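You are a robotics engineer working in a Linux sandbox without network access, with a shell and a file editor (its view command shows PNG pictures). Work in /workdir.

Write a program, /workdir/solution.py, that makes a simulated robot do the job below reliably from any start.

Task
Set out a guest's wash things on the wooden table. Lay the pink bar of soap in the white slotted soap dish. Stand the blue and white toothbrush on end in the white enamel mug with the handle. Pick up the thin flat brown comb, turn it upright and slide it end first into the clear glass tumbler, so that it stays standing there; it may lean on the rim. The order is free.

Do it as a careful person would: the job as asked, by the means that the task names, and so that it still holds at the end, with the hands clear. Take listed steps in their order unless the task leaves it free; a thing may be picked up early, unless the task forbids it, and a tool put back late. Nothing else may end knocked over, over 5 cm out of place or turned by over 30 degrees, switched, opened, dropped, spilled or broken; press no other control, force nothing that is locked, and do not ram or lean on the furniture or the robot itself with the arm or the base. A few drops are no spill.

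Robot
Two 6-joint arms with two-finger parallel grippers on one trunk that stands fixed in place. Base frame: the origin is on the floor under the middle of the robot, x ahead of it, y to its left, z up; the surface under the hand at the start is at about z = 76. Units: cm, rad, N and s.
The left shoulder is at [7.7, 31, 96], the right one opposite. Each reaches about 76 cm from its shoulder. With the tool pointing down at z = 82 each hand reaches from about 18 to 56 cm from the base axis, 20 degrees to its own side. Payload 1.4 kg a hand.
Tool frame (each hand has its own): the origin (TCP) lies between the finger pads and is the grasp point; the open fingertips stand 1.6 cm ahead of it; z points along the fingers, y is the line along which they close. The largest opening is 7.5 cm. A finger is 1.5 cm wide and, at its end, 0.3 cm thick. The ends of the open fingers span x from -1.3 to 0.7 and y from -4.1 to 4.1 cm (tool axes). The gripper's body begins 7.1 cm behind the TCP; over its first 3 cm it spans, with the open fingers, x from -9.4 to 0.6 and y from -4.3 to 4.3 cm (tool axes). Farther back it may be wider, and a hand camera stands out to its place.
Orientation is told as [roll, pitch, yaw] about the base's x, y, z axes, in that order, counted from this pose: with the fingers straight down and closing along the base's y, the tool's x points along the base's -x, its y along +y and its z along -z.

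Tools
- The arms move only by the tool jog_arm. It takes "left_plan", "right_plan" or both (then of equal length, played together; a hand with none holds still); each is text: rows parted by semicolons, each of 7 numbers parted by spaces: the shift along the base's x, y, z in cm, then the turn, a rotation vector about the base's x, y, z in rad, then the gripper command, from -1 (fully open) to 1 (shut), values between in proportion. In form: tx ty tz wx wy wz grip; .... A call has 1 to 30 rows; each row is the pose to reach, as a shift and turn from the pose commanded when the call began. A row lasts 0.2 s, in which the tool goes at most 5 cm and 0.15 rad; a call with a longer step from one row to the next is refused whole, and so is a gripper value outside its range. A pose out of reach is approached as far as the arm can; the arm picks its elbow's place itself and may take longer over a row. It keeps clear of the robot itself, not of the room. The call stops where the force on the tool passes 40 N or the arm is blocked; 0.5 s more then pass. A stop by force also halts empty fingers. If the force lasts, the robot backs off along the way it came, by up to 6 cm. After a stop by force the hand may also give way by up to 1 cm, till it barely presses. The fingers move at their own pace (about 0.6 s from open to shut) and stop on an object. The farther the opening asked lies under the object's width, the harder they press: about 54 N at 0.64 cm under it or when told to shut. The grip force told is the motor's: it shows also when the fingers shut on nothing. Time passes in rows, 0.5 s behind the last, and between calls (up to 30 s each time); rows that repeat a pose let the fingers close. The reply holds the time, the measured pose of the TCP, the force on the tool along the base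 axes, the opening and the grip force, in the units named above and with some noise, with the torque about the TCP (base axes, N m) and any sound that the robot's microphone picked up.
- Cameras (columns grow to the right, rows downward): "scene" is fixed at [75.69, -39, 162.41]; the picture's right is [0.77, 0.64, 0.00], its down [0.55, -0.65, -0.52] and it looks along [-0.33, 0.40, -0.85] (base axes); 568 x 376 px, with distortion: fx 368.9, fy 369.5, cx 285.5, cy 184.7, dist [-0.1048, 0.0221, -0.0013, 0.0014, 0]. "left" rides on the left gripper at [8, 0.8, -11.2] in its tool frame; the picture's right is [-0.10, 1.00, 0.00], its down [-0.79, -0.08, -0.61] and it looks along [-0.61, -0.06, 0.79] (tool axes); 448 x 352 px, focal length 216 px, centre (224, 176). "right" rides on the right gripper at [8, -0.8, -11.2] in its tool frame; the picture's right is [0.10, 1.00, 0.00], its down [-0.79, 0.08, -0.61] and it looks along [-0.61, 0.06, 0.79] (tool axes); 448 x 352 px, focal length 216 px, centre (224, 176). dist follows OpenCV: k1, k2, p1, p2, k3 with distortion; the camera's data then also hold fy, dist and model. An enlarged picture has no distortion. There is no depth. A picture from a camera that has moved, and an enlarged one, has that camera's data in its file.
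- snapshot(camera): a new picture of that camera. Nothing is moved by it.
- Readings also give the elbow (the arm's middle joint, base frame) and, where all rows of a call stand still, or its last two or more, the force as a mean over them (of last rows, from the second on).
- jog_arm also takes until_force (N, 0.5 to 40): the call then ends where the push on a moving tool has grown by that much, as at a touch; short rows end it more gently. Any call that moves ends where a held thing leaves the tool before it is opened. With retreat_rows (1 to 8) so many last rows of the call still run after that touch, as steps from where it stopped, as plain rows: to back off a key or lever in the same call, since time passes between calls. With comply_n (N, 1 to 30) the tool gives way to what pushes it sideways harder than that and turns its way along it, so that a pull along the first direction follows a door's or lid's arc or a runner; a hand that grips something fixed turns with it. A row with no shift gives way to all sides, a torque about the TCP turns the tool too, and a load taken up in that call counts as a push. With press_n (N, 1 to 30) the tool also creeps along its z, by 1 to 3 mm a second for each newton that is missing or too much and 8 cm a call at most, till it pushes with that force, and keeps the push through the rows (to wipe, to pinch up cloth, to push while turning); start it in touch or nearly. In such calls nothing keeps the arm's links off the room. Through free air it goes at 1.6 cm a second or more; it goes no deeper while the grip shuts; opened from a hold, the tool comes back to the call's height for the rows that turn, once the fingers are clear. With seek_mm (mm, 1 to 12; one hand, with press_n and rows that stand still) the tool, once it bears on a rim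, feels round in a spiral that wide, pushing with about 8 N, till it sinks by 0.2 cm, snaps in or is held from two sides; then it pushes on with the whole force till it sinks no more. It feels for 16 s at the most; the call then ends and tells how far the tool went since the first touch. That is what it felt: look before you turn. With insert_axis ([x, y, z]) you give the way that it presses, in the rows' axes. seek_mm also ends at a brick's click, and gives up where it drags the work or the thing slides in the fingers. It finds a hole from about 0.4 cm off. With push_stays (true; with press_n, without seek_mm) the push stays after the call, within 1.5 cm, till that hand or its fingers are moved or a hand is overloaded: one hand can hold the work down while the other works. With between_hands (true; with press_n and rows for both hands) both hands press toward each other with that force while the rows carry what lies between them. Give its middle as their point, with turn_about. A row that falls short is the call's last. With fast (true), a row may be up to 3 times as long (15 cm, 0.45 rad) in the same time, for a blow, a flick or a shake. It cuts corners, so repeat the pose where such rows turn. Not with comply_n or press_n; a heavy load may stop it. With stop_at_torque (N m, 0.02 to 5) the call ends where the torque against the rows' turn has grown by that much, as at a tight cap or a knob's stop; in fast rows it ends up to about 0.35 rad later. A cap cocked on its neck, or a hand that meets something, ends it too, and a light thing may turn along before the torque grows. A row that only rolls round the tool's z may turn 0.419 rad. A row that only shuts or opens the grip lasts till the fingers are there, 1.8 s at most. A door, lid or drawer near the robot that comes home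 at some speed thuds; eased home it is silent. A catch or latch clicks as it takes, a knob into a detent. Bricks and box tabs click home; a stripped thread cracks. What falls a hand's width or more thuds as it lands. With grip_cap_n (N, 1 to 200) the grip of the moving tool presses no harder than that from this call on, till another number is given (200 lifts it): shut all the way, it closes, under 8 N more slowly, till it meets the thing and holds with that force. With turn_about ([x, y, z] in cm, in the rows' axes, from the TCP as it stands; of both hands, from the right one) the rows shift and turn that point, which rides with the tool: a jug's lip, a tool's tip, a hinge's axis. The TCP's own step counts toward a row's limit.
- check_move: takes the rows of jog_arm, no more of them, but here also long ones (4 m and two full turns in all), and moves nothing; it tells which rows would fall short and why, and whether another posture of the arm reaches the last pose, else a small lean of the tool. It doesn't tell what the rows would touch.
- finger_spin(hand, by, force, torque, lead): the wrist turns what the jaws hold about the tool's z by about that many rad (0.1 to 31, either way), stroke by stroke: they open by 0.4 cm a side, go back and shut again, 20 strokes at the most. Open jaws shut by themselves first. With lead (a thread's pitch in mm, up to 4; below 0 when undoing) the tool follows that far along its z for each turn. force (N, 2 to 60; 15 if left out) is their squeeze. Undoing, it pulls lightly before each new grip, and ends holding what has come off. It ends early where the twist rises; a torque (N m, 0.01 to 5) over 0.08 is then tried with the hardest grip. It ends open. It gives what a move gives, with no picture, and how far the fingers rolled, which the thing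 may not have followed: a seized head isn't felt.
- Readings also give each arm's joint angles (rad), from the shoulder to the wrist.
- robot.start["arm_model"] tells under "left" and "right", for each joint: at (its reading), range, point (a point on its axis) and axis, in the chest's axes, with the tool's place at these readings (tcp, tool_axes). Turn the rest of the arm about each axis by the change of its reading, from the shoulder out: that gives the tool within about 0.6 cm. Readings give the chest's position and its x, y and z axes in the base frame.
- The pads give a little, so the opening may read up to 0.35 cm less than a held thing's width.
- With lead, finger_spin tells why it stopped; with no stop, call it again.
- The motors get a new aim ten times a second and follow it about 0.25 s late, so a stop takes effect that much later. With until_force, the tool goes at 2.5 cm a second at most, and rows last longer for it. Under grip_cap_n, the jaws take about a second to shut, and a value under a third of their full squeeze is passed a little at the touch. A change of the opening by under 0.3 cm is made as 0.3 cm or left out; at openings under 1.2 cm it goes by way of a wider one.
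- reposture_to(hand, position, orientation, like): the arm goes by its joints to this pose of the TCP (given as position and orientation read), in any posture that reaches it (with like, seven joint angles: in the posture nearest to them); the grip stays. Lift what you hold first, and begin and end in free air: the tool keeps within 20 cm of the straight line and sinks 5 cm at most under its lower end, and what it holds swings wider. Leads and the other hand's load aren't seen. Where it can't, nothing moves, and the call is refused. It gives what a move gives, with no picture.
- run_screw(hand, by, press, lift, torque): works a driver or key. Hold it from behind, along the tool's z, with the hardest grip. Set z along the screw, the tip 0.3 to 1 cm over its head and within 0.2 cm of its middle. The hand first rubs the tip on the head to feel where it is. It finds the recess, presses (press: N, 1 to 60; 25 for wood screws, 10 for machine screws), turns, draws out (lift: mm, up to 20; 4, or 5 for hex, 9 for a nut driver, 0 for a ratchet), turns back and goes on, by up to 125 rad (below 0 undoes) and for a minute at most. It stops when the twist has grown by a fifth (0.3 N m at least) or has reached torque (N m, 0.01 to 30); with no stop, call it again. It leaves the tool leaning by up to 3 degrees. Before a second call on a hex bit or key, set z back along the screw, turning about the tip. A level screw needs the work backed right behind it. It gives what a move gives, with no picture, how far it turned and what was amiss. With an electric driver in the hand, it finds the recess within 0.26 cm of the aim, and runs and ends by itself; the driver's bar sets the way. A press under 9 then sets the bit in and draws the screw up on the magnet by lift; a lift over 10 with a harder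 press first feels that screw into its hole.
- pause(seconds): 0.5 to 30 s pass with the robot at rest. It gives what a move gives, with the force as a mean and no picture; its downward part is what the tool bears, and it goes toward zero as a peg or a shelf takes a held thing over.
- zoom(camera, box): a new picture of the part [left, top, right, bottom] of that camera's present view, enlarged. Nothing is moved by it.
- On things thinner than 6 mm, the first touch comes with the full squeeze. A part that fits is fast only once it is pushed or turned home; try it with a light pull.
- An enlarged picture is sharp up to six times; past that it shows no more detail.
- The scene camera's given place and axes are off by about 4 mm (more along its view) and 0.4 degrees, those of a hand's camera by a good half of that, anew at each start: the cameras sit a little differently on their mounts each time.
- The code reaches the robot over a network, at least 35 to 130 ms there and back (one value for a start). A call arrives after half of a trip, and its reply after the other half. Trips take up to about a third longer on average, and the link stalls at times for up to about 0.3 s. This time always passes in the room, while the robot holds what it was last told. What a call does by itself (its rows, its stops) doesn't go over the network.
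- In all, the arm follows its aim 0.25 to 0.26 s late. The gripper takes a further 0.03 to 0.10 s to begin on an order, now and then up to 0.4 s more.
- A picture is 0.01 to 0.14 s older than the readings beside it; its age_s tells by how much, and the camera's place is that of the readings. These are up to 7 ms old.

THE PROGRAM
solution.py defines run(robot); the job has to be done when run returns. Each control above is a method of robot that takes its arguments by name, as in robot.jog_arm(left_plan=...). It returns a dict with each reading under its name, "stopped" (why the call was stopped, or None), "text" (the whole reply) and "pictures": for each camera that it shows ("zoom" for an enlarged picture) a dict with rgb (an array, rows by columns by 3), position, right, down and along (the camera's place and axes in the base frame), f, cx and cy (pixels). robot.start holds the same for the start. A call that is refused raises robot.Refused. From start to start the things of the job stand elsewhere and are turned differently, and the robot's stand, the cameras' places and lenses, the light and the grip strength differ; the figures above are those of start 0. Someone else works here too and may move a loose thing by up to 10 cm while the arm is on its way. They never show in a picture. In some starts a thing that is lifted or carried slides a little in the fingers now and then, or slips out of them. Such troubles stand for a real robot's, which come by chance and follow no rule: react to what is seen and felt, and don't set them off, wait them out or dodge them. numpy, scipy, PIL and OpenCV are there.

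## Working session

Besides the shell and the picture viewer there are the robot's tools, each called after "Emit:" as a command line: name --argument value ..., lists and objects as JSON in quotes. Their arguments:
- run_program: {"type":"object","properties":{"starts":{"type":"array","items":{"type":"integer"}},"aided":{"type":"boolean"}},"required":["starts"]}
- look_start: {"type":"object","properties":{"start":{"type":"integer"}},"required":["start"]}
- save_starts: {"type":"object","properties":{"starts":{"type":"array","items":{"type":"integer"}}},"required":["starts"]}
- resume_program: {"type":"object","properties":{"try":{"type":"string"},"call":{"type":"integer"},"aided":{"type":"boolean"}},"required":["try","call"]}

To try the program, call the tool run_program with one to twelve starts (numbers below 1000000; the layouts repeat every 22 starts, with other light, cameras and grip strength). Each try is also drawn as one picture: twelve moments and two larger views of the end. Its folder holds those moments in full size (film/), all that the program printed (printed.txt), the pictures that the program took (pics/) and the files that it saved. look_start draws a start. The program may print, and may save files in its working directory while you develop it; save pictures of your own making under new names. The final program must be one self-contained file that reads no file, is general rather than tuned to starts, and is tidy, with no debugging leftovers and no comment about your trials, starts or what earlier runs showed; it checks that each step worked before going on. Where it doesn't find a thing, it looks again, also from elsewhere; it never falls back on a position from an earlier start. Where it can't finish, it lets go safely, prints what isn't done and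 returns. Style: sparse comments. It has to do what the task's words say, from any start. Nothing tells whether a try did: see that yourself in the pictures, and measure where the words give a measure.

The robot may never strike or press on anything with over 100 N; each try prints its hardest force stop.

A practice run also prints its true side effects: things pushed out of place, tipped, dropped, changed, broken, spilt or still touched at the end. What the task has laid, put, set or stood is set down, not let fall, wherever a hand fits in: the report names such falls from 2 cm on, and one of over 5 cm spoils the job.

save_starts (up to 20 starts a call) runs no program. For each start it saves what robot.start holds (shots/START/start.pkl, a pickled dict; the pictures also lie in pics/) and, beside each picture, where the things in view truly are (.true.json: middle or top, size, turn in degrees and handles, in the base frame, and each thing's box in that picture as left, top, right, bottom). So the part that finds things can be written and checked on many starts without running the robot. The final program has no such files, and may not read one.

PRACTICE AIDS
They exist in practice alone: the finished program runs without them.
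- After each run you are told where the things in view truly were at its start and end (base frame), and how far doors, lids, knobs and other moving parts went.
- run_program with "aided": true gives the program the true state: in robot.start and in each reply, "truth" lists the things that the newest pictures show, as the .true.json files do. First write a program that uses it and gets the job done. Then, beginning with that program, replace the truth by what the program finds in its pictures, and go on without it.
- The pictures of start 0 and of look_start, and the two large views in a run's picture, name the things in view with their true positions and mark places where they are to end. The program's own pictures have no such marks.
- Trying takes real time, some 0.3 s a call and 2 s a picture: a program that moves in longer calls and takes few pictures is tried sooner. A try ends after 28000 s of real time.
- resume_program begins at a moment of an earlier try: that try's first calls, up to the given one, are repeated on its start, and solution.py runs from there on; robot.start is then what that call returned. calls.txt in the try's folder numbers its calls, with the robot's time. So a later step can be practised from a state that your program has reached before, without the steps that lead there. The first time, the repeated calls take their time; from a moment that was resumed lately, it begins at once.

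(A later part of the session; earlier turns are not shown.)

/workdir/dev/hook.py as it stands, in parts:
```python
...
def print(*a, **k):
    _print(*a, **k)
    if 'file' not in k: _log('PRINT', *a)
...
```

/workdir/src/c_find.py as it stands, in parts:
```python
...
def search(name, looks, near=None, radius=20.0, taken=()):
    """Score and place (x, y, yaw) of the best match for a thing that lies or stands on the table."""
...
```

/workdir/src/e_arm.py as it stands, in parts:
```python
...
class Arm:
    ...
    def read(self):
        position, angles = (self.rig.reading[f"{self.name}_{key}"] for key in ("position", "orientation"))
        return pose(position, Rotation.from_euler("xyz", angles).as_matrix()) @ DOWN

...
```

Emit:
run_program --starts '[200,201,202,203,204,205,206,207,208,209,210]' --aided false

```text
start 200: the program ran to its end; ended at 258 s after 151 calls; force stops 0; side effects: none; picture: runs/027_start200/film.png
truly, at the start (base frame, cm): bar of soap middle [43.4, 6.9, 77.5], turned -95.0 degrees; soap dish top [54.7, -1.6, 77.0], turned 116.0 degrees; toothbrush middle [27.0, -37.2, 76.8], turned -53.0 degrees; comb middle [32.7, -4.2, 76.2], turned 107.0 degrees; tumbler top [28.3, -19.3, 77.2], turned -98.0 degrees; tumbler middle [28.3, -19.3, 80.6], turned -98.0 degrees; sponge middle [50.0, 37.0, 77.6]; nail brush middle [48.0, 49.0, 77.7], turned -15.0 degrees; enamel mug middle [52.2, -35.9, 80.0], turned 142.0 degrees; wipes pack flap middle [37.7, -55.3, 79.7], turned to -0.0 degrees (shut 0.0, open 176.0); wipes pack middle [37.7, -55.3, 77.8], turned -170.0 degrees; wet wipe middle [37.8, -55.8, 78.3], its own corners [[45.8, -49.2, 78.3], [28.0, -52.2, 78.3], [28.7, -55.9, 78.4], [46.4, -52.9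, 78.4]], 66% lying open; waste tub middle [63.0, 55.0, 81.3], turned -90.0 degrees; soap dish middle [54.7, -1.6, 77.2], turned 116.0 degrees
truly, at the end (base frame, cm): bar of soap middle [54.7, -1.4, 78.4], turned -64.0 degrees; soap dish top [54.7, -1.6, 77.0], turned 116.0 degrees; toothbrush middle [52.6, -39.9, 83.5], turned -87.0 degrees; comb middle [30.7, -19.1, 84.6], turned 5.0 degrees; wipes pack flap middle [37.7, -55.3, 79.7], turned to -0.0 degrees (shut 0.0, open 176.0); wet wipe middle [37.8, -55.8, 78.3], its own corners [[45.8, -49.2, 78.3], [28.0, -52.2, 78.3], [28.7, -55.9, 78.4], [46.4, -52.9, 78.4]], 66% lying open; wipes pack middle [37.7, -55.3, 77.8], turned -170.0 degrees; tumbler middle [28.3, -19.3, 80.6], turned -98.0 degrees
truly, parts that move: wipes pack flap turns from 0 (shut) to 176 (open) degrees: -0 at the start, -0 to -0 on the way, -0 at the end; shampoo bottle lid turns from 0 (shut) to 150 (open) degrees: -0 at the start, -0 to -0 on the way, -0 at the end; body wash bottle lid turns from 0 (shut) to 150 (open) degrees: -0 at the start, -0 to -0 on the way, -0 at the end
The soap is in the dish.
The toothbrush is in the mug.
The comb is in the tumbler.

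start 201: the program ran to its end; ended at 299 s after 185 calls; force stops 0; side effects: none; picture: runs/027_start201/film.png
truly, at the start (base frame, cm): bar of soap middle [51.7, 10.5, 77.5], turned -121.0 degrees; soap dish top [58.9, -2.3, 77.0], turned 16.0 degrees; toothbrush middle [24.9, -35.1, 76.8], turned 116.0 degrees; comb middle [25.7, 9.3, 76.2], turned 152.0 degrees; tumbler top [29.2, -16.8, 77.2], turned 10.0 degrees; tumbler middle [29.2, -16.8, 80.6], turned 10.0 degrees; nail brush middle [48.0, 49.0, 77.7], turned -15.0 degrees; sponge middle [50.0, 37.0, 77.6]; wipes pack flap middle [37.7, -55.3, 79.7], turned to -0.0 degrees (shut 0.0, open 176.0); wipes pack middle [37.7, -55.4, 77.8], turned -170.0 degrees; wet wipe middle [37.8, -55.8, 78.3], its own corners [[45.8, -49.2, 78.3], [28.0, -52.2, 78.3], [28.7, -55.9, 78.4], [46.4, -52.9, 78.4]], 66% lying open; enamel mug middle [62.2, -24.2, 80.0], turned 95.0 degrees; waste tub middle [63.0, 55.0, 81.3], turned -90.0 degrees; soap dish middle [58.9, -2.3, 77.2], turned 16.0 degrees
truly, at the end (base frame, cm): bar of soap middle [59.1, -2.4, 78.4], turned -164.0 degrees; soap dish top [58.9, -2.3, 77.0], turned 16.0 degrees; toothbrush middle [65.4, -25.2, 85.9], turned 13.0 degrees; comb middle [29.4, -19.8, 85.8], turned 94.0 degrees; wipes pack flap middle [37.7, -55.3, 79.7], turned to -0.0 degrees (shut 0.0, open 176.0); wet wipe middle [37.8, -55.8, 78.3], its own corners [[45.8, -49.2, 78.3], [28.0, -52.2, 78.3], [28.7, -55.9, 78.4], [46.4, -52.9, 78.4]], 66% lying open; wipes pack middle [37.7, -55.4, 77.8], turned -170.0 degrees; tumbler middle [29.2, -16.8, 80.6], turned 10.0 degrees
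truly, parts that move: wipes pack flap turns from 0 (shut) to 176 (open) degrees: -0 at the start, -0 to -0 on the way, -0 at the end; shampoo bottle lid turns from 0 (shut) to 150 (open) degrees: -0 at the start, -0 to -0 on the way, -0 at the end
Trouble: the soap is not where it was.
Trouble: the right arm was stopped: stopped in row 8 (right hand): the held thing left the tool; the commanded pose is now the measured one.
The soap is in the dish.
The toothbrush is in the mug.
The comb is in the tumbler.

start 202: the program ran to its end; ended at 247 s after 138 calls; force stops 0; side effects: none; picture: runs/027_start202/film.png
truly, at the start (base frame, cm): bar of soap middle [53.1, 16.6, 77.5], turned -142.0 degrees; soap dish top [58.8, -0.3, 77.0], turned -137.0 degrees; toothbrush middle [31.5, -29.4, 76.8], turned -51.0 degrees; mug top [66.6, -21.3, 76.4], turned 35.0 degrees; comb middle [35.8, 9.2, 76.2], turned 0.0 degrees; tumbler top [43.2, -13.5, 77.2], turned 94.0 degrees; tumbler middle [43.2, -13.5, 80.6], turned 94.0 degrees; nail brush middle [48.0, 54.0, 77.7], turned -15.0 degrees; sponge middle [50.0, 42.0, 77.6]; soap dish middle [58.8, -0.3, 77.2], turned -137.0 degrees; enamel mug middle [67.8, -20.4, 80.0], turned 35.0 degrees; wipes pack flap middle [37.7, -50.3, 79.7], turned to -0.0 degrees (shut 0.0, open 176.0); wipes pack middle [37.7, -50.4, 77.8], turned -170.0 degrees; wet wipe middle [37.8, -50.8, 78.3], its own corners [[45.8, -44.2, 78.3], [28.0, -47.2, 78.3], [28.7, -50.9, 78.4], [46.4, -47.9, 78.4]], 66% lying open; waste tub middle [63.0, 60.0, 81.3], turned -90.0 degrees
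truly, at the end (base frame, cm): bar of soap middle [59.0, -0.8, 78.4], turned 41.0 degrees; soap dish top [58.8, -0.3, 77.0], turned -137.0 degrees; toothbrush middle [69.4, -19.9, 85.9], turned 21.0 degrees; mug top [66.6, -21.3, 76.4], turned 35.0 degrees; comb middle [43.6, -16.5, 85.8], turned -81.0 degrees; tumbler top [43.2, -13.5, 77.2], turned 94.0 degrees; wipes pack flap middle [37.7, -50.3, 79.7], turned to -0.0 degrees (shut 0.0, open 176.0); wet wipe middle [37.8, -50.8, 78.3], its own corners [[45.8, -44.2, 78.3], [28.0, -47.2, 78.3], [28.7, -50.9, 78.4], [46.4, -47.9, 78.4]], 66% lying open; wipes pack middle [37.7, -50.4, 77.8], turned -170.0 degrees
truly, parts that move: wipes pack flap turns from 0 (shut) to 176 (open) degrees: -0 at the start, -0 to -0 on the way, -0 at the end; shampoo bottle lid turns from 0 (shut) to 150 (open) degrees: -0 at the start, -0 to -0 on the way, -0 at the end
Trouble: the soap is not where it was.
The soap is in the dish.
The toothbrush is in the mug.
The comb is in the tumbler.

start 203: the program ran to its end; ended at 214 s after 135 calls; force stops 0; side effects: none; picture: runs/027_start203/film.png
truly, at the start (base frame, cm): bar of soap middle [52.4, 23.5, 77.5], turned -154.0 degrees; soap dish top [56.8, 4.3, 77.0], turned -131.0 degrees; toothbrush middle [30.3, -32.0, 76.8], turned 143.0 degrees; comb middle [24.3, 3.6, 76.2], turned 68.0 degrees; tumbler middle [37.2, -9.4, 80.6], turned 51.0 degrees; sponge middle [50.0, 42.0, 77.6]; nail brush middle [48.0, 54.0, 77.7], turned -15.0 degrees; enamel mug middle [53.6, -19.4, 80.0], turned -94.0 degrees; soap dish middle [56.8, 4.3, 77.2], turned -131.0 degrees; wipes pack flap middle [37.7, -50.3, 79.7], turned to -0.0 degrees (shut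 0.0, open 176.0); wipes pack middle [37.7, -50.4, 77.8], turned -170.0 degrees; wet wipe middle [37.8, -50.8, 78.3], its own corners [[45.8, -44.2, 78.3], [28.0, -47.2, 78.3], [28.7, -50.9, 78.4], [46.4, -47.9, 78.4]], 66% lying open
truly, at the end (base frame, cm): bar of soap middle [56.5, 4.3, 78.4], turned -130.0 degrees; soap dish top [56.7, 4.4, 77.0], turned -131.0 degrees; toothbrush middle [56.0, -20.1, 85.9], turned -38.0 degrees; comb middle [38.2, -11.6, 84.6], turned -65.0 degrees; wipes pack flap middle [37.7, -50.3, 79.7], turned to -0.0 degrees (shut 0.0, open 176.0); wet wipe middle [37.8, -50.8, 78.3], its own corners [[45.8, -44.2, 78.3], [28.0, -47.2, 78.3], [28.7, -50.9, 78.4], [46.4, -47.9, 78.4]], 66% lying open; wipes pack middle [37.7, -50.4, 77.8], turned -170.0 degrees
truly, parts that move: wipes pack flap turns from 0 (shut) to 176 (open) degrees: -0 at the start, -0 to -0 on the way, -0 at the end; shampoo bottle lid turns from 0 (shut) to 150 (open) degrees: -0 at the start, -0 to -0 on the way, -0 at the end
Trouble: the toothbrush is not where it was.
The soap is in the dish.
The toothbrush is in the mug.
The comb is in the tumbler.

start 204: the program ran to its end; ended at 198 s after 124 calls; force stops 0; side effects: none; picture: runs/027_start204/film.png
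truly, at the start (base frame, cm): bar of soap middle [57.9, 30.3, 77.5], turned 149.0 degrees; soap dish top [64.6, 8.3, 77.0], turned 128.0 degrees; toothbrush middle [50.7, -27.4, 76.8], turned -69.0 degrees; comb middle [33.5, 8.8, 76.2], turned 71.0 degrees; tumbler middle [52.5, -7.9, 80.6], turned 137.0 degrees; soap dish middle [64.6, 8.3, 77.2], turned 128.0 degrees; wipes pack flap middle [42.7, -50.3, 79.7], turned to -0.0 degrees (shut 0.0, open 176.0); sponge middle [55.0, 42.0, 77.6]
truly, at the end (base frame, cm): bar of soap middle [64.5, 8.3, 78.4], turned 127.0 degrees; soap dish top [64.6, 8.3, 77.0], turned 128.0 degrees; toothbrush middle [74.8, -20.9, 85.9], turned 19.0 degrees; comb middle [54.4, -10.2, 85.9], turned -51.0 degrees; wipes pack flap middle [42.7, -50.3, 79.7], turned to -0.0 degrees (shut 0.0, open 176.0); wet wipe middle [42.8, -50.8, 78.3], its own corners [[50.8, -44.2, 78.3], [33.0, -47.2, 78.3], [33.7, -50.9, 78.4], [51.4, -47.9, 78.4]], 66% lying open; wipes pack middle [42.7, -50.4, 77.8], turned -170.0 degrees
truly, parts that move: wipes pack flap turns from 0 (shut) to 176 (open) degrees: -0 at the start, -0 to -0 on the way, -0 at the end; shampoo bottle lid turns from 0 (shut) to 150 (open) degrees: -0 at the start, -0 to -0 on the way, -0 at the end; soap pump slides from 0 (shut) to 13 (open) mm: -0 at the start, -0 to -0 on the way, -0 at the end
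The soap is in the dish.
The toothbrush is in the mug.
The comb is in the tumbler.

start 205: the program ran to its end; ended at 194 s after 124 calls; force stops 0; side effects: none; picture: runs/027_start205/film.png
truly, at the start (base frame, cm): bar of soap middle [41.6, 27.0, 77.5], turned -90.0 degrees; soap dish top [56.8, 9.1, 77.0], turned -4.0 degrees; toothbrush middle [42.9, -20.2, 76.8], turned 6.0 degrees; mug top [60.2, -13.8, 76.4], turned 77.0 degrees; comb middle [32.0, 14.6, 76.2], turned 92.0 degrees; tumbler top [37.6, 0.3, 77.2], turned -92.0 degrees; tumbler middle [37.6, 0.3, 80.6], turned -92.0 degrees; soap dish middle [56.8, 9.1, 77.2], turned -4.0 degrees; enamel mug middle [60.5, -12.4, 80.0], turned 77.0 degrees; wipes pack flap middle [52.7, -45.3, 79.7], turned to -0.0 degrees (shut 0.0, open 176.0)
truly, at the end (base frame, cm): bar of soap middle [56.5, 9.2, 78.4], turned -4.0 degrees; soap dish top [56.8, 9.1, 77.0], turned -4.0 degrees; toothbrush middle [62.8, -13.9, 83.7], turned 2.0 degrees; mug top [60.2, -13.8, 76.4], turned 77.0 degrees; comb middle [38.5, -2.5, 85.8], turned -73.0 degrees
truly, parts that move: wipes pack flap turns from 0 (shut) to 176 (open) degrees: -0 at the start, -0 to -0 on the way, -0 at the end; shampoo bottle lid turns from 0 (shut) to 150 (open) degrees: -0 at the start, -0 to -0 on the way, -0 at the end
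The soap is in the dish.
The toothbrush is in the mug.
The comb is in the tumbler.

start 206: the program ran to its end; ended at 214 s after 128 calls; force stops 0; side effects: none; picture: runs/027_start206/film.png
truly, at the start (base frame, cm): bar of soap middle [43.9, 26.0, 77.5], turned 90.0 degrees; soap dish top [56.9, 20.5, 77.0], turned 9.0 degrees; toothbrush middle [22.8, -27.3, 76.8], turned -89.0 degrees; mug top [53.5, -2.6, 76.4], turned 96.0 degrees; comb middle [25.7, 17.3, 76.2], turned 4.0 degrees; tumbler top [26.5, 2.5, 77.2], turned -35.0 degrees; tumbler middle [26.5, 2.5, 80.6], turned -35.0 degrees; sponge middle [50.0, 37.0, 77.6]; soap dish middle [56.9, 20.5, 77.2], turned 9.0 degrees; nail brush middle [48.0, 49.0, 77.7], turned -15.0 degrees; enamel mug middle [53.3, -1.1, 80.0], turned 96.0 degrees; waste tub middle [63.0, 55.0, 81.3], turned -90.0 degrees
truly, at the end (base frame, cm): bar of soap middle [56.8, 20.4, 78.4], turned -170.0 degrees; soap dish top [56.9, 20.5, 77.0], turned 9.0 degrees; toothbrush middle [55.6, -0.3, 85.9], turned 42.0 degrees; comb middle [26.5, -0.4, 85.9], turned -91.0 degrees; wipes pack flap middle [37.7, -55.3, 79.7], turned to -0.0 degrees (shut 0.0, open 176.0); wet wipe middle [37.8, -55.8, 78.3], its own corners [[45.8, -49.2, 78.3], [28.0, -52.2, 78.3], [28.7, -55.9, 78.4], [46.4, -52.9, 78.4]], 66% lying open; wipes pack middle [37.7, -55.4, 77.8], turned -170.0 degrees; nail brush middle [48.0, 49.0, 77.7], turned -15.0 degrees
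truly, parts that move: soap pump slides from 0 (shut) to 13 (open) mm: -0 at the start, -0 to -0 on the way, -0 at the end; wipes pack flap turns from 0 (shut) to 176 (open) degrees: -0 at the start, -0 to -0 on the way, -0 at the end; shampoo bottle lid turns from 0 (shut) to 150 (open) degrees: -0 at the start, -0 to -0 on the way, -0 at the end
Trouble: the soap is not where it was.
The soap is in the dish.
The toothbrush is in the mug.
The comb is in the tumbler.

start 207: the program ran to its end; ended at 241 s after 152 calls; force stops 0; side effects: none; picture: runs/027_start207/film.png
truly, at the start (base frame, cm): bar of soap middle [50.8, 27.2, 77.5], turned 73.0 degrees; soap dish top [55.9, 13.3, 77.0], turned 163.0 degrees; toothbrush middle [28.5, -27.4, 76.8], turned 37.0 degrees; mug top [49.3, -8.9, 76.4], turned -52.0 degrees; comb middle [38.6, 19.3, 76.2], turned 97.0 degrees; tumbler top [30.5, 2.6, 77.2], turned -137.0 degrees; tumbler middle [30.5, 2.6, 80.6], turned -137.0 degrees; enamel mug middle [50.2, -10.1, 80.0], turned -52.0 degrees; nail brush middle [48.0, 54.0, 77.7], turned -15.0 degrees; sponge middle [50.0, 42.0, 77.6]; soap dish middle [55.9, 13.3, 77.2], turned 163.0 degrees
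truly, at the end (base frame, cm): bar of soap middle [55.8, 13.1, 78.4], turned -16.0 degrees; soap dish top [55.9, 13.3, 77.0], turned 163.0 degrees; toothbrush middle [51.4, -6.6, 85.9], turned 45.0 degrees; mug top [49.3, -8.9, 76.4], turned -52.0 degrees; comb middle [30.9, -0.3, 85.8], turned -81.0 degrees; wipes pack flap middle [37.7, -50.3, 79.7], turned to -0.0 degrees (shut 0.0, open 176.0); wet wipe middle [37.8, -50.8, 78.3], its own corners [[45.8, -44.2, 78.3], [28.0, -47.2, 78.3], [28.7, -50.9, 78.4], [46.4, -47.9, 78.4]], 66% lying open; wipes pack middle [37.7, -50.3, 77.8], turned -170.0 degrees
truly, parts that move: wipes pack flap turns from 0 (shut) to 176 (open) degrees: -0 at the start, -0 to -0 on the way, -0 at the end; shampoo bottle lid turns from 0 (shut) to 150 (open) degrees: -0 at the start, -0 to -0 on the way, -0 at the end; soap pump slides from 0 (shut) to 13 (open) mm: -0 at the start, -0 to -0 on the way, -0 at the end
Trouble: the fingers did not close cleanly on the comb.
The soap is in the dish.
The toothbrush is in the mug.
The comb is in the tumbler.

start 208: the program ran to its end; ended at 209 s after 127 calls; force stops 0; side effects: none; picture: runs/027_start208/film.png
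truly, at the start (base frame, cm): bar of soap middle [60.1, 24.5, 77.5], turned 117.0 degrees; soap dish top [58.6, 0.8, 77.0], turned 127.0 degrees; toothbrush middle [23.9, -25.1, 76.8], turned -13.0 degrees; comb middle [31.8, 3.3, 76.2], turned -85.0 degrees; tumbler top [44.3, 4.4, 77.2], turned -18.0 degrees; nail brush middle [48.0, 49.0, 77.7], turned -15.0 degrees; tumbler middle [44.3, 4.4, 80.6], turned -18.0 degrees; sponge middle [50.0, 37.0, 77.6]; enamel mug middle [56.3, -28.2, 80.0], turned 174.0 degrees; soap dish middle [58.6, 0.8, 77.2], turned 127.0 degrees; waste tub middle [63.0, 55.0, 81.3], turned -90.0 degrees
truly, at the end (base frame, cm): bar of soap middle [58.3, 1.0, 78.4], turned 125.0 degrees; soap dish top [58.6, 0.8, 77.0], turned 127.0 degrees; toothbrush middle [60.1, -29.5, 83.8], turned -23.0 degrees; comb middle [46.7, 4.2, 84.6], turned -5.0 degrees; wipes pack flap middle [37.7, -55.3, 79.7], turned to -0.0 degrees (shut 0.0, open 176.0); wet wipe middle [37.8, -55.8, 78.3], its own corners [[45.8, -49.2, 78.3], [28.0, -52.2, 78.3], [28.7, -55.9, 78.4], [46.4, -52.9, 78.4]], 66% lying open; wipes pack middle [37.7, -55.4, 77.8], turned -170.0 degrees
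truly, parts that move: wipes pack flap turns from 0 (shut) to 176 (open) degrees: -0 at the start, -0 to -0 on the way, -0 at the end; soap pump slides from 0 (shut) to 13 (open) mm: -0 at the start, -0 to -0 on the way, -0 at the end; shampoo bottle lid turns from 0 (shut) to 150 (open) degrees: -0 at the start, -0 to -0 on the way, -0 at the end; body wash bottle lid turns from 0 (shut) to 150 (open) degrees: -0 at the start, -0 to -0 on the way, -0 at the end
The soap is in the dish.
The toothbrush is in the mug.
The comb is in the tumbler.

start 209: the program ran to its end; ended at 243 s after 145 calls; force stops 0; side effects: none; picture: runs/027_start209/film.png
truly, at the start (base frame, cm): bar of soap middle [41.5, 26.8, 77.5], turned 112.0 degrees; soap dish top [49.0, 12.5, 77.0], turned 180.0 degrees; toothbrush middle [21.9, -25.1, 76.8], turned 111.0 degrees; mug top [40.0, -13.1, 76.4], turned 65.0 degrees; comb middle [25.4, 12.5, 76.2], turned 29.0 degrees; wipes pack flap middle [37.7, -50.3, 79.7], turned to -0.0 degrees (shut 0.0, open 176.0); wipes pack middle [37.7, -50.3, 77.8], turned -170.0 degrees; wet wipe middle [37.8, -50.8, 78.3], its own corners [[45.8, -44.2, 78.3], [28.0, -47.2, 78.3], [28.7, -50.9, 78.4], [46.4, -47.9, 78.4]], 66% lying open; enamel mug middle [40.6, -11.7, 80.0], turned 65.0 degrees; tumbler middle [19.9, -7.3, 80.6], turned -93.0 degrees; sponge middle [50.0, 42.0, 77.6]; soap dish middle [49.0, 12.5, 77.2], turned 180.0 degrees; nail brush middle [48.0, 54.0, 77.7], turned -15.0 degrees
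truly, at the end (base frame, cm): bar of soap middle [48.7, 12.4, 78.4], turned 178.0 degrees; soap dish top [49.0, 12.5, 77.0], turned 180.0 degrees; toothbrush middle [43.1, -12.7, 85.9], turned -10.0 degrees; mug top [40.0, -13.1, 76.4], turned 65.0 degrees; comb middle [19.6, -9.7, 84.6], turned -98.0 degrees; wipes pack flap middle [37.7, -50.3, 79.7], turned to -0.0 degrees (shut 0.0, open 176.0); wet wipe middle [37.8, -50.8, 78.3], its own corners [[45.8, -44.2, 78.3], [28.0, -47.2, 78.3], [28.7, -50.9, 78.4], [46.4, -47.9, 78.4]], 66% lying open; wipes pack middle [37.7, -50.3, 77.8], turned -170.0 degrees
truly, parts that move: wipes pack flap turns from 0 (shut) to 176 (open) degrees: -0 at the start, -0 to -0 on the way, -0 at the end; shampoo bottle lid turns from 0 (shut) to 150 (open) degrees: -0 at the start, -0 to -0 on the way, -0 at the end
The soap is in the dish.
The toothbrush is in the mug.
The comb is in the tumbler.

start 210: the program ran to its end; ended at 221 s after 133 calls; force stops 0; side effects: none; picture: runs/027_start210/film.png
truly, at the start (base frame, cm): bar of soap middle [47.1, 22.0, 77.5], turned 136.0 degrees; soap dish top [55.1, 7.3, 77.0], turned -123.0 degrees; toothbrush middle [34.8, -13.0, 76.8], turned -78.0 degrees; comb middle [29.5, 19.4, 76.2], turned 66.0 degrees; tumbler middle [43.2, -11.0, 80.6], turned -180.0 degrees; nail brush middle [53.0, 54.0, 77.7], turned -15.0 degrees; enamel mug middle [58.0, -20.5, 80.0], turned 124.0 degrees; sponge middle [55.0, 42.0, 77.6]; soap dish middle [55.1, 7.3, 77.2], turned -123.0 degrees; wipes pack flap middle [42.7, -50.3, 79.7], turned to -0.0 degrees (shut 0.0, open 176.0); wipes pack middle [42.7, -50.4, 77.8], turned -170.0 degrees; wet wipe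 middle [42.8, -50.8, 78.3], its own corners [[50.8, -44.2, 78.3], [33.0, -47.2, 78.3], [33.7, -50.9, 78.4], [51.4, -47.9, 78.4]], 66% lying open
truly, at the end (base frame, cm): bar of soap middle [54.8, 7.3, 78.4], turned 58.0 degrees; soap dish top [55.1, 7.3, 77.0], turned -123.0 degrees; toothbrush middle [61.8, -20.9, 85.9], turned 11.0 degrees; comb middle [45.1, -13.3, 85.8], turned -51.0 degrees; wipes pack flap middle [42.7, -50.3, 79.7], turned to -0.0 degrees (shut 0.0, open 176.0); wet wipe middle [42.8, -50.8, 78.3], its own corners [[50.8, -44.2, 78.3], [33.0, -47.2, 78.3], [33.7, -50.9, 78.4], [51.4, -47.9, 78.4]], 66% lying open; wipes pack middle [42.7, -50.4, 77.8], turned -170.0 degrees
truly, parts that move: wipes pack flap turns from 0 (shut) to 176 (open) degrees: -0 at the start, -0 to -0 on the way, -0 at the end; shampoo bottle lid turns from 0 (shut) to 150 (open) degrees: -0 at the start, -0 to -0 on the way, -0 at the end
Trouble: the soap is not where it was.
The soap is in the dish.
The toothbrush is in the mug.
The comb is in the tumbler.
```

```bash
cd /workdir && python3 dev/sm.py runs/027_start2* ; ls runs/027_start204 runs/027_start204/film | head -50
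```

```text
027_start200 T80 
   soap 2.0l T68 T62 H39 C56 
   toot 1.5r T84 T83 H61 H28 C37 
   comb 3.5r T44 T48 H34(0.4,-0.0,-8°) 
   comb 0.5r H34 H35 C25 w C23 w C29 w C24 R19 w C22 R70 R42
027_start201 T72 
   soap 2.0r T08 T13 «the soap is not where it was.» T76 
   soap 1.9r T77 T70 « row 8 (right hand): the held thing left the tool» T79 
   soap 2.1r T71 T58 H34(0.3,-0.0,10°) C58 
   toot 2.4r>table T82 T80 H60(-0.7,-0.3,7°) 
   toot 1.9r>table H59(0.1,-0.3,-6°) 
   toot 1.9r>table H59 
   toot 1.4r T81 T78 H56 H42 C40 
   comb 1.3l T57 T58 H36 H29 C29 R42 R76 R25
027_start202 T73 
   soap 5.1l T81 T04 T04 «the soap is not where it was.» T76 
   soap 5.2l T89 T88 H44 C69 
   toot 2.4r T82 T80 H57 H22 C29 
   comb 1.6l T62 T60 H45 H47 C47 R42 R63 R33
027_start203 T73 
   soap 3.0l T80 T79 H40 C63 
   toot 4.9r T82 T15 T18 «the toothbrush is not where it was.» 
   toot 2.9r T76 T70 H41 H34 C55 
   comb 1.2l T46 T45 H41 H36 C47 R42 R76 R52
027_start204 T67 
   soap 2.4l T71 T59 H43 C61 
   toot 2.4r T85 T83 H53 H31 C35 
   comb 1.1l T58 T51 H51 H44 C46 R29 R71 R44
027_start205 T57 
   soap 1.9l T76 T71 H30 C63 
   toot 4.2r T81 T80 H43 H18 C33 
   comb 1.1l T53 T53 H45 H45 C42 R34 R72 R56
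027_start206 T84 
   soap 1.5l T05 T04 «the soap is not where it was.» T84 
   soap 1.6l T77 T77 H43 C61 
   toot 1.7r T81 T77 H53 H37 C49 
   comb 1.3l T47 T50 H33 H34 C33 R29 R83 R52
027_start207 T73 
   soap 1.5l T80 T74 H28 C64 
   toot 1.3r T75 T73 H52 H33 C36 
   comb 1.2l T65 T20 T43 
   comb 1.0l T32 T28 T47 «the fingers did not close cleanly on the comb.» 
   comb 1.4l T62 T63 H45 H47 C49 R29 R82 R49
027_start208 T84 
   soap 2.8l T79 T73 H43 C61 
   toot 1.2r T75 T75 H53 H35 C48 
   comb 1.8l T58 T50 H43 H37 C43 R21 R67 R46
027_start209 T79 
   soap 1.4l T77 T72 H38 C53 
   toot 3.1r>table T81 T69 H60 
   toot 1.5r T83 T81 H60 H41 C42 
   comb 1.7l T60 T57 H35 H34 C38 R17 w C24 R61 R33
027_start210 T75 
   soap 2.2l T82 T07 T12 «the soap is not where it was.» T80 
   soap 2.3l T81 T79 H35 C65 
   toot 1.2r T81 T79 H55 H45 C42 
   comb 1.1l T44 T45 H33 H40 C43 R42 R71 R33
runs/027_start204:
calls.txt
film
film.png
log.txt
pics
printed.txt
shots.pkl
solution.py

runs/027_start204/film:
00_0s.png
01_13s.png
02_24s.png
03_48s.png
04_61s.png
05_78s.png
06_91s.png
07_111s.png
08_128s.png
09_154s.png
10_172s.png
11_198s.png
```

View /workdir/runs/027_start204/film.png

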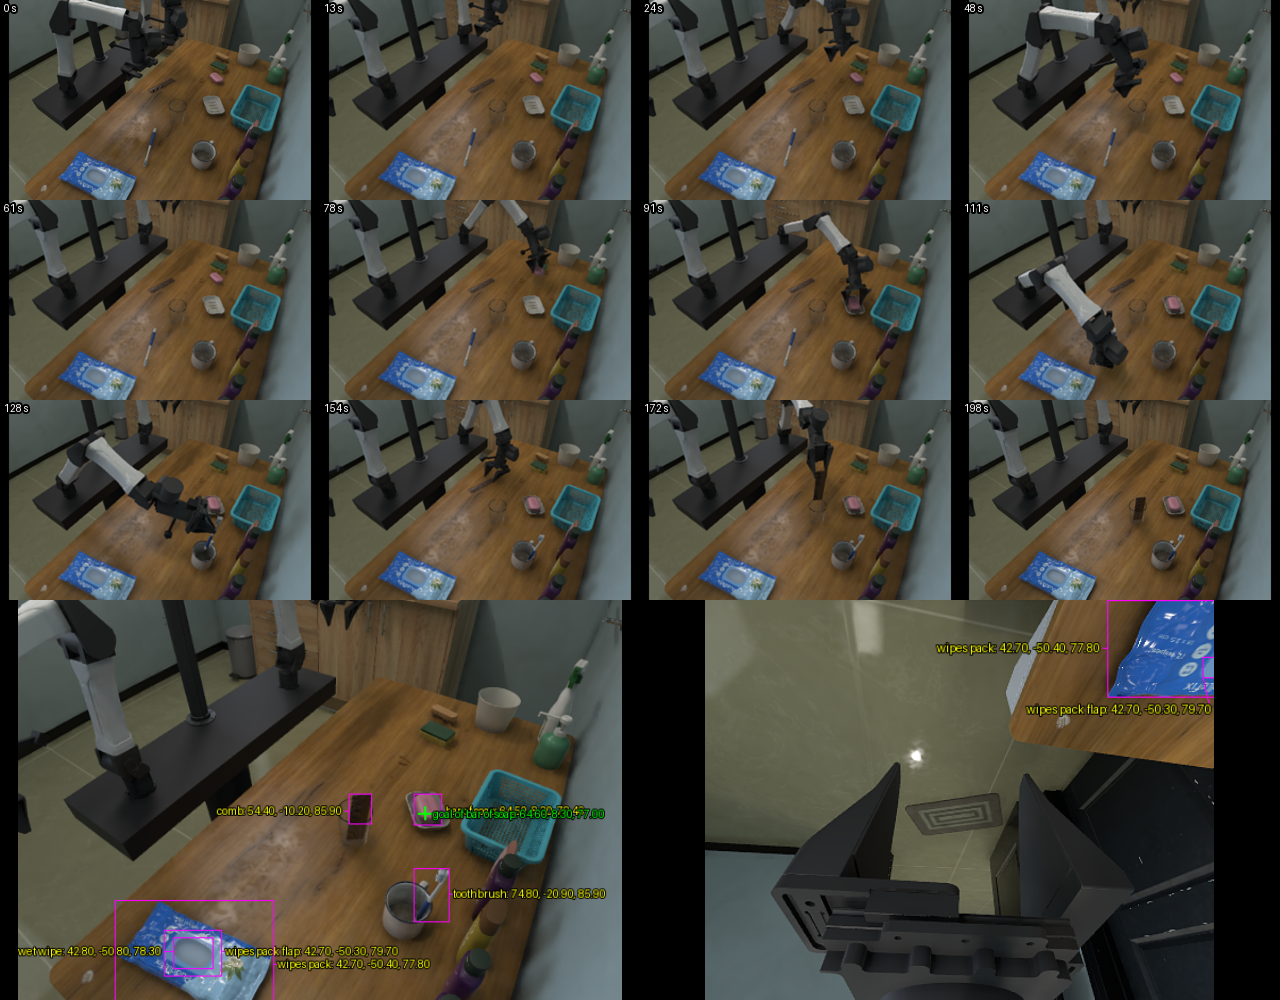

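```bash
cd /workdir && cat > dev/t40.py <<'E'
import glob,re,pickle,sys,numpy as np
for r in sorted(sum([glob.glob('runs/%s_*'%p) for p in sys.argv[1:]],[])):
    try: L=open(r+'/log.txt').read().splitlines()
    except: continue
    pl=[i for i,l in enumerate(L) if l.startswith('plan ==== toothbrush') and '-> mug' in l]
    if not pl: continue
    i=pl[-1]; p=re.sub(r' +',' ',L[i])
    h=[l for l in L[i:] if l.startswith('fit_in_hand toothbrush')]
    c=[l for l in L[i:] if l.startswith('fit_in_home toothbrush')]
    def tl(l):
        m=re.search(r'tilt (\d+) \| true (.*) \(',l); return (m[1],m[2]) if m else None
    print(r[5:],p[21:60],'| H',tl(h[-1]) if h else '', '| C',tl(c[-1]) if c else '')
E
python3 dev/t40.py 018 021 027
```

```text
018_start103 0.5 right flip0 lean -5 along 1.4 -> mu | H ('81', '([63.7, -10.8, 86.1], 87)') | C ('82', '([63.9, -10.7, 85.9], 86)')
018_start110 1.4 right flip0 lean -16 along 2.6 -> m | H ('85', '([61.5, -26.4, 85.9], 84)') | C ('84', '([61.5, -26.4, 85.9], 84)')
018_start112 4.1 right flip0 lean 8 along 1.9 -> mug | H ('68', '([56.7, -36.5, 85.4], 68)') | C ('49', '([56.0, -36.3, 83.7], 47)')
018_start113 1.2 right flip0 lean -16 along 2.6 -> m | H ('84', '([65.1, -24.2, 86.1], 85)') | C ('53', '([61.9, -28.8, 83.6], 102)')
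018_start115 5.0 right flip1 lean 8 along 3.8 -> mug | H  | C 
018_start121 1.7 right flip0 lean -8 along 2.4 -> mu | H ('82', '([41.7, -10.6, 85.9], 84)') | C ('76', '([41.7, -10.5, 85.9], 83)')
018_start14 1.2 right flip0 lean -24 along 2.8 -> m | H ('83', '([62.2, -18.1, 85.9], 85)') | C ('81', '([62.5, -18.0, 85.9], 83)')
018_start6 2.1 right flip0 lean -8 along 2.4 -> mu | H ('83', '([74.9, -21.7, 85.9], 86)') | C ('85', '([74.9, -21.7, 85.9], 86)')
018_start8 2.1 right flip0 lean -24 along 2.8 -> m | H ('84', '([55.9, -0.8, 86.6], 85)') | C ('83', '([56.0, -0.8, 85.9], 85)')
021_start132 1.4 right flip0 lean -16 along 2.6 -> m | H ('83', '([61.2, -25.7, 85.9], 84)') | C ('86', '([61.2, -25.7, 85.9], 84)')
021_start133 2.2 right flip0 lean -16 along 2.6 -> m | H ('82', '([56.4, -5.1, 85.9], 85)') | C ('82', '([56.5, -5.0, 85.9], 84)')
021_start136 2.2 right flip0 lean -8 along 2.4 -> mu | H ('82', '([69.6, -20.6, 85.9], 84)') | C ('81', '([69.7, -20.5, 85.9], 83)')
021_start139 4.4 right flip0 lean 8 along 1.9 -> mug | H ('66', '([62.6, -11.8, 85.4], 69)') | C ('46', '([62.2, -12.1, 83.8], 47)')
021_start141 1.3 right flip0 lean -16 along 2.6 -> m | H ('84', '([51.4, -6.6, 85.9], 86)') | C ('84', '([51.4, -6.6, 85.9], 86)')
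021_start143 1.3 right flip0 lean -16 along 2.6 -> m | H ('84', '([41.5, -10.4, 86.3], 84)') | C ('80', '([41.5, -10.3, 85.9], 83)')
021_start145 1.3 right flip0 lean -16 along 2.6 -> m | H ('85', '([64.6, -9.9, 85.9], 86)') | C ('84', '([64.6, -9.9, 85.9], 86)')
021_start147 3.9 right flip0 lean 8 along 1.9 -> mug | H ('69', '([64.0, -10.5, 85.5], 69)') | C ('50', '([63.4, -10.7, 83.7], 47)')
021_start148 1.1 right flip0 lean -24 along 2.8 -> m | H ('83', '([55.3, -18.7, 85.9], 86)') | C ('84', '([55.4, -18.7, 85.9], 86)')
021_start150 2.3 right flip0 lean -8 along 2.4 -> mu | H ('83', '([68.4, -12.0, 85.9], 86)') | C ('82', '([68.8, -11.9, 85.9], 84)')
021_start151 4.1 right flip1 lean 32 along 3.1 -> mu | H ('83', '([65.5, -18.5, 85.8], 84)') | C ('52', '([62.2, -16.7, 83.6], 94)')
021_start152 1.3 right flip0 lean -16 along 2.6 -> m | H ('83', '([57.3, -32.5, 85.9], 84)') | C ('83', '([57.5, -32.6, 85.9], 83)')
027_start200 1.5 right flip0 lean -8 along 2.4 -> mu | H ('82', 'None') | C ('51', 'None')
027_start201 1.4 right flip0 lean -24 along 2.8 -> m | H ('81', 'None') | C ('83', 'None')
027_start202 2.4 right flip0 lean 0 along 2.2 -> mug | H ('82', 'None') | C ('83', 'None')
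027_start203 2.9 right flip1 lean 32 along 3.1 -> mu | H ('84', 'None') | C ('83', 'None')
027_start204 2.4 right flip0 lean -8 along 2.4 -> mu | H ('83', 'None') | C ('84', 'None')
027_start205 4.2 right flip0 lean 8 along 1.9 -> mug | H ('69', 'None') | C ('49', 'None')
027_start206 1.7 right flip0 lean -24 along 2.8 -> m | H ('84', 'None') | C ('83', 'None')
027_start207 1.3 right flip0 lean -16 along 2.6 -> m | H ('83', 'None') | C ('67', 'None')
027_start208 1.2 right flip0 lean -16 along 2.6 -> m | H ('81', 'None') | C ('47', 'None')
027_start209 1.5 right flip0 lean -24 along 2.8 -> m | H ('83', 'None') | C ('74', 'None')
027_start210 1.2 right flip0 lean -24 along 2.8 -> m | H ('84', 'None') | C ('83', 'None')
```

```bash
cd /workdir && python3 - <<'E'
import json,glob
f=sorted(glob.glob('shots/0/**/*.true.json',recursive=True))
print(f)
d=json.load(open([x for x in f if 'scene' in x][0]))
print(json.dumps(d)[:3500])
E
```

```text
['shots/0/pics/000_left.true.json', 'shots/0/pics/000_right.true.json', 'shots/0/pics/000_scene.true.json']
{"time_s": 0.0, "things": [{"name": "bar of soap", "centre": [58.4, 22.8, 77.5], "size": [8.7, 5.7, 3.0], "yaw": -79.0, "tilt": 0, "foot_top_z": [76.0, 79.0], "box": [366, 149, 392, 178]}, {"name": "soap dish", "top": [61.2, 0.7, 77.0], "size": [9.1, 5.6], "yaw": -6.0}, {"name": "toothbrush", "centre": [39.5, -26.6, 76.8], "size": [19.0, 1.5, 1.7], "yaw": -84.0, "tilt": 0, "foot_top_z": [76.0, 77.7], "handles": [[39.1, -22.8, 76.4]], "box": [178, 221, 230, 284]}, {"name": "mug", "top": [58.5, -27.4, 76.4], "size": [5.7, 5.7], "yaw": -179.0}, {"name": "comb", "centre": [34.1, 13.7, 76.2], "size": [17.5, 4.0, 0.4], "yaw": 7.0, "tilt": 0, "foot_top_z": [76.0, 76.4], "box": [264, 124, 320, 159]}, {"name": "tumbler", "centre": [35.6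, -2.4, 80.6], "size": [8.0, 7.8, 9.2], "yaw": -108.0, "tilt": 0, "foot_top_z": [76.0, 85.2], "box": [241, 149, 273, 191]}, {"name": "enamel mug", "centre": [57.0, -27.4, 80.0], "size": [11.8, 8.6, 8.0], "yaw": -179.0, "tilt": 0, "foot_top_z": [76.0, 84.0], "handles": [[51.3, -27.5, 81.1]], "box": [232, 276, 278, 322]}, {"name": "wipes pack flap", "centre": [42.7, -50.3, 79.7], "handles": [[42.1, -46.8, 79.7]], "moves": "turns", "axis": [0.99, 0.17, 0.0], "pivot": [43.2, -53.2, 79.7], "now": -0.0, "shut_open": [0.0, 176.0], "box": [112, 310, 159, 355]}, {"name": "nail brush", "centre": [53.0, 54.0, 77.7], "size": [9.5, 3.6, 3.4], "yaw": -15.0, "tilt": 0, "foot_top_z": [76.0, 79.4], "box": [403, 80, 431, 105]}, {"name": "sponge", "centre": [55.0, 42.0, 77.6], "corners": [[59.9, 44.2, 76.3], [51.1, 45.7, 76.3], [50.1, 39.8, 77.7], [58.9, 38.3, 78.9]], "top_z": 79.2, "box": [385, 101, 422, 135]}, {"name": "wipes pack", "centre": [42.7, -50.4, 77.8], "size": [27.3, 12.8, 3.6], "yaw": -170.0, "tilt": 0, "foot_top_z": [76.0, 79.6], "box": [73, 278, 203, 389]}, {"name": "wet wipe", "centre": [42.8, -50.8, 78.3], "corners": [[52.4, -53.4, 78.2], [50.8, -44.2, 78.3], [33.0, -47.2, 78.3], [34.6, -56.5, 78.2]], "top_z": 78.4, "own_corners": [[50.8, -44.2, 78.3], [33.0, -47.2, 78.3], [33.7, -50.9, 78.4], [51.4, -47.9, 78.4]], "lies_open": 0.66, "box": [119, 317, 151, 347]}, {"name": "soap dish", "centre": [61.2, 0.7, 77.2], "size": [12.5, 9.0, 2.4], "yaw": -6.0, "tilt": 0, "foot_top_z": [76.0, 78.4], "box": [316, 200, 368, 248]}]}
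```

```bash
cd /workdir && python3 dev/t40.py 00[0-9] 01[0-7] 019 020 022 023 024 025 026 | sed -e 's/ right / r /; s/ left / l /; s/along [0-9.-]* -> m[ug]* *//' | grep -v "| C $" | sed -e "s/[()']//g" | awk '{print}' | cut -c1-140 | head -90
```

```text
013_start10 1.2 r flip0 lean -16 | H 83, [58.0, -28.5, 95.8], 84 | C 84, [60.9, -28.8, 85.9], 86
013_start16 1.6 r flip0 lean -8 | H 63, [55.2, -15.5, 94.1], 123 | C 71, [59.1, -11.5, 80.6], 150
013_start4 2.9 r flip0 lean 0 | H 87, [66.9, -20.8, 95.2], 88 | C 83, [69.2, -19.5, 85.9], 84
015_start1 2.1 r flip0 lean -16 | H 84, [54.7, -7.3, 96.3], 85 | C 76, [56.6, -5.1, 85.9], 84
015_start10 1.2 r flip0 lean -16 | H 83, [57.9, -28.4, 95.7], 84 | C 84, [60.9, -28.8, 85.9], 85
015_start13 1.4 r flip0 lean -16 | H 84, [62.0, -10.7, 96.2], 85 | C 84, [64.5, -9.8, 85.9], 86
015_start16 0.3 r flip0 lean -23 | H 84, [52.5, -18.2, 95.9], 86 | C 51, [54.6, -16.6, 83.8], 47
015_start4 3.2 r flip0 lean 0 | H 85, [66.6, -21.0, 95.9], 86 | C 83, [69.0, -19.3, 85.9], 86
015_start7 4.1 r flip0 lean 8 | H 69, [63.5, -13.8, 95.2], 68 | C 53, [62.8, -13.8, 83.7], 47
016_start12 1.2 r flip0 lean -24 | H 81, [62.0, -21.2, 85.9], 83 | C 81, [62.0, -21.2, 85.9], 83
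016_start14 1.3 r flip0 lean -24 | H 84, [62.3, -18.0, 86.0], 86 | C 84, [62.4, -18.0, 85.9], 86
016_start17 1.4 r flip0 lean -24 | H 85, [54.5, -5.4, 86.0], 87 | C 85, [54.6, -5.3, 85.9], 87
016_start18 2.5 r flip0 lean 0 | H 84, [68.5, -11.9, 85.9], 86 | C 83, [68.8, -11.9, 85.9], 85
016_start19 3.6 r flip0 lean -24 | H 84, [67.7, -14.4, 85.9], 86 | C 85, [67.8, -14.4, 85.9], 86
016_start20 1.3 r flip0 lean -16 | H 86, [57.2, -32.6, 85.9], 86 | C 48, [54.1, -27.9, 83.2], 132
016_start21 3.2 r flip0 lean 0 | H 85, [59.1, -8.9, 85.9], 86 | C 84, [59.3, -8.9, 85.9], 85
016_start6 2.1 r flip0 lean -8 | H 86, [74.8, -21.4, 85.9], 87 | C 85, [74.9, -21.4, 85.9], 86
016_start8 2.3 r flip0 lean 0 | H 84, [54.5, 0.3, 86.0], 88 | C 41, [52.3, -11.9, 76.8], 11
016_start9 1.3 r flip0 lean -16 | H 83, [50.9, -6.5, 86.3], 87 | C 81, [50.9, -6.3, 85.9], 86
020_start115 4.0 l flip0 lean -16 | H 85, [55.6, -19.9, 86.1], 85 | C 49, [52.0, -19.9, 83.8], 57
022_start143 4.1 r flip1 lean 16 | H 68, [40.1, -9.6, 86.2], 68 | C 46, [40.0, -10.5, 83.7], 47
022_start154 1.3 r flip0 lean -24 | H 84, [61.5, -27.9, 85.9], 85 | C 84, [61.5, -27.9, 85.9], 85
022_start156 1.5 r flip0 lean -16 | H 84, [55.8, -38.8, 86.1], 84 | C 84, [55.8, -38.8, 85.9], 84
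022_start159 1.2 r flip0 lean -16 | H 81, [56.1, -16.3, 85.9], 85 | C 83, [56.4, -16.1, 85.9], 83
022_start162 2.7 r flip0 lean 0 | H 82, [55.1, 0.1, 86.2], 86 | C 50, [55.3, -5.2, 83.2], 130
023_start156 1.5 r flip0 lean -8 | H 84, [56.4, -35.9, 85.9], 86 | C 85, [56.4, -35.9, 85.9], 86
024_start132 1.6 r flip0 lean -16 | H 83, [61.2, -25.9, 85.9], 84 | C 86, [61.2, -25.9, 85.9], 84
024_start141 1.3 r flip0 lean -24 | H 83, [51.4, -6.4, 86.1], 86 | C 84, [51.5, -6.4, 85.9], 85
024_start150 1.4 r flip0 lean 4 | H 82, [68.1, -10.6, 85.9], 88 | C 87, [68.2, -10.6, 85.9], 88
025_start132 1.9 r flip0 lean -16 | H 84, [61.2, -25.9, 85.9], 85 | C 48, [58.1, -30.6, 83.3], 127
025_start141 3.7 r flip0 lean -16 | H 84, [52.3, -8.9, 85.9], 85 | C 83, [52.5, -8.9, 85.9], 84
026_start156 1.5 r flip0 lean -8 | H 83, [56.4, -35.8, 85.9], 86 | C 50, [52.7, -39.9, 83.2], 132
```

```bash
cd /workdir && grep -n -A32 "plan ==== toothbrush" runs/027_start208/log.txt | tail -5 >/dev/null; awk '/plan ==== toothbrush/{f=1} f' runs/027_start208/log.txt | awk '/fit_in_hand toothbrush/{g=1} g' | head -32 | cut -c1-200
```

```text
fit_in_hand toothbrush 0.53 n2 d=[ 0.3 -0.  -0.3 -0.6  1.4 -0.3] at [ 58.3 -27.3  95.7] tilt 82 | true None (1.1s)
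  #81 t133.1 r n4  d=[ 0.35 -0.21 -1.72] tool=[ 58.31 -27.43  98.05] F=[4. 1. 2.] gap 0.84 gf 43  
  #82 t134.1 r n2  d=[ 0.07  0.14 -0.45] tool=[ 58.39 -27.23  97.41] F=[-1. -1.  0.] gap 0.84 gf 43  
settle [ 0.    0.06 -0.17  0.13 -0.07  0.07] (0.0s)
scene [24] #83 scene (0.1s)
search mug 1.04 [ 57.8  -27.12   0.  ] (0.0s)
  #84 t138.6 r n11 {'until_force': 18} d=[ 2.08 -0.84 -8.41] tool=[ 60.37 -27.91  88.99] F=[-2.  1.  1.] gap 0.84 gf 44  
  #85 t139.6 r n2  d=[ 0.3  -0.2  -0.22] tool=[ 60.59 -28.22  88.69] F=[-4. -0.  2.] gap 0.84 gf 43  
settle [-0.08 -0.1  -0.09  0.19 -0.1  -0.  ] (0.0s)
register [-0.65 -0.09  0.15  0.59  0.81  0.27] (0.5s)
hand [25] #86 right (0.6s)
scene [26] #87 scene (0.1s)
fit_in_hand toothbrush 0.35 n2 d=[-0.3 -0.   0.1 -0.4  3.3 -0.8] at [ 60.7 -28.5  85.9] tilt 81 | true None (1.1s)
  #88 t142.9 r n3  d=[0. 0. 0.] tool=[ 60.28 -28.26  88.38] F=[-4.  0.  2.] gap 4.03 gf 0  
  #89 t146.1 r n13  d=[-13.03   4.86   7.17] tool=[ 47.82 -23.18  95.02] F=[ 4.  1. -1.] gap 4.03 gf 0  
register FAIL (0.0s)
hand [27] #90 right (0.1s)
scene [28] #91 scene (0.1s)
search mug 0.60 [ 57.75 -27.07   0.  ] (0.0s)
fit_in_home toothbrush 0.48 n2 seated True at [ 60.3 -28.3  83.5] tilt 47 | true None (0.7s)
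  #92 t153.5 r n22  d=[-38.63 -30.05   5.73] tool=[  9.16 -55.1  100.18] F=[ 1.  4. -3.] gap 7.49 gf 0  
scene [29] #93 scene (0.1s)
search tumbler 1.00 [44.47  5.16  0.  ] (0.1s)
scene [30] #94 scene (0.1s)
search comb 1.04 [32.16  4.21 94.71] (0.2s)
plan ==== comb 1.8 left flip0 lean -8 along 5.4 -> tumbler [47.39  5.16 86.01] dn 74 (0.2s)
  #95 t161.2 l n27  d=[ 22.99 -56.89 -15.05] tool=[32.59 -1.05 84.95] F=[-2.  3.  1.] gap 6.68 gf 0  
settle [-0.01  0.09  0.32 -0.09  0.21  0.02] (0.0s)
register [ 0.25  0.14  0.02 -0.24 -0.12 -0.06] (0.4s)
hand [31] #96 left (0.5s)
fit_on_table comb 0.58 d=[-0.1  0.  -0.4] at [32.1  4.1 76.2] tilt 0 | true None (0.5s)
  #97 t163.9 l n5  d=[-0.27 -0.14 -5.79] tool=[32.71 -1.43 79.64] F=[2. 0. 2.] gap 6.68 gf 0  
```

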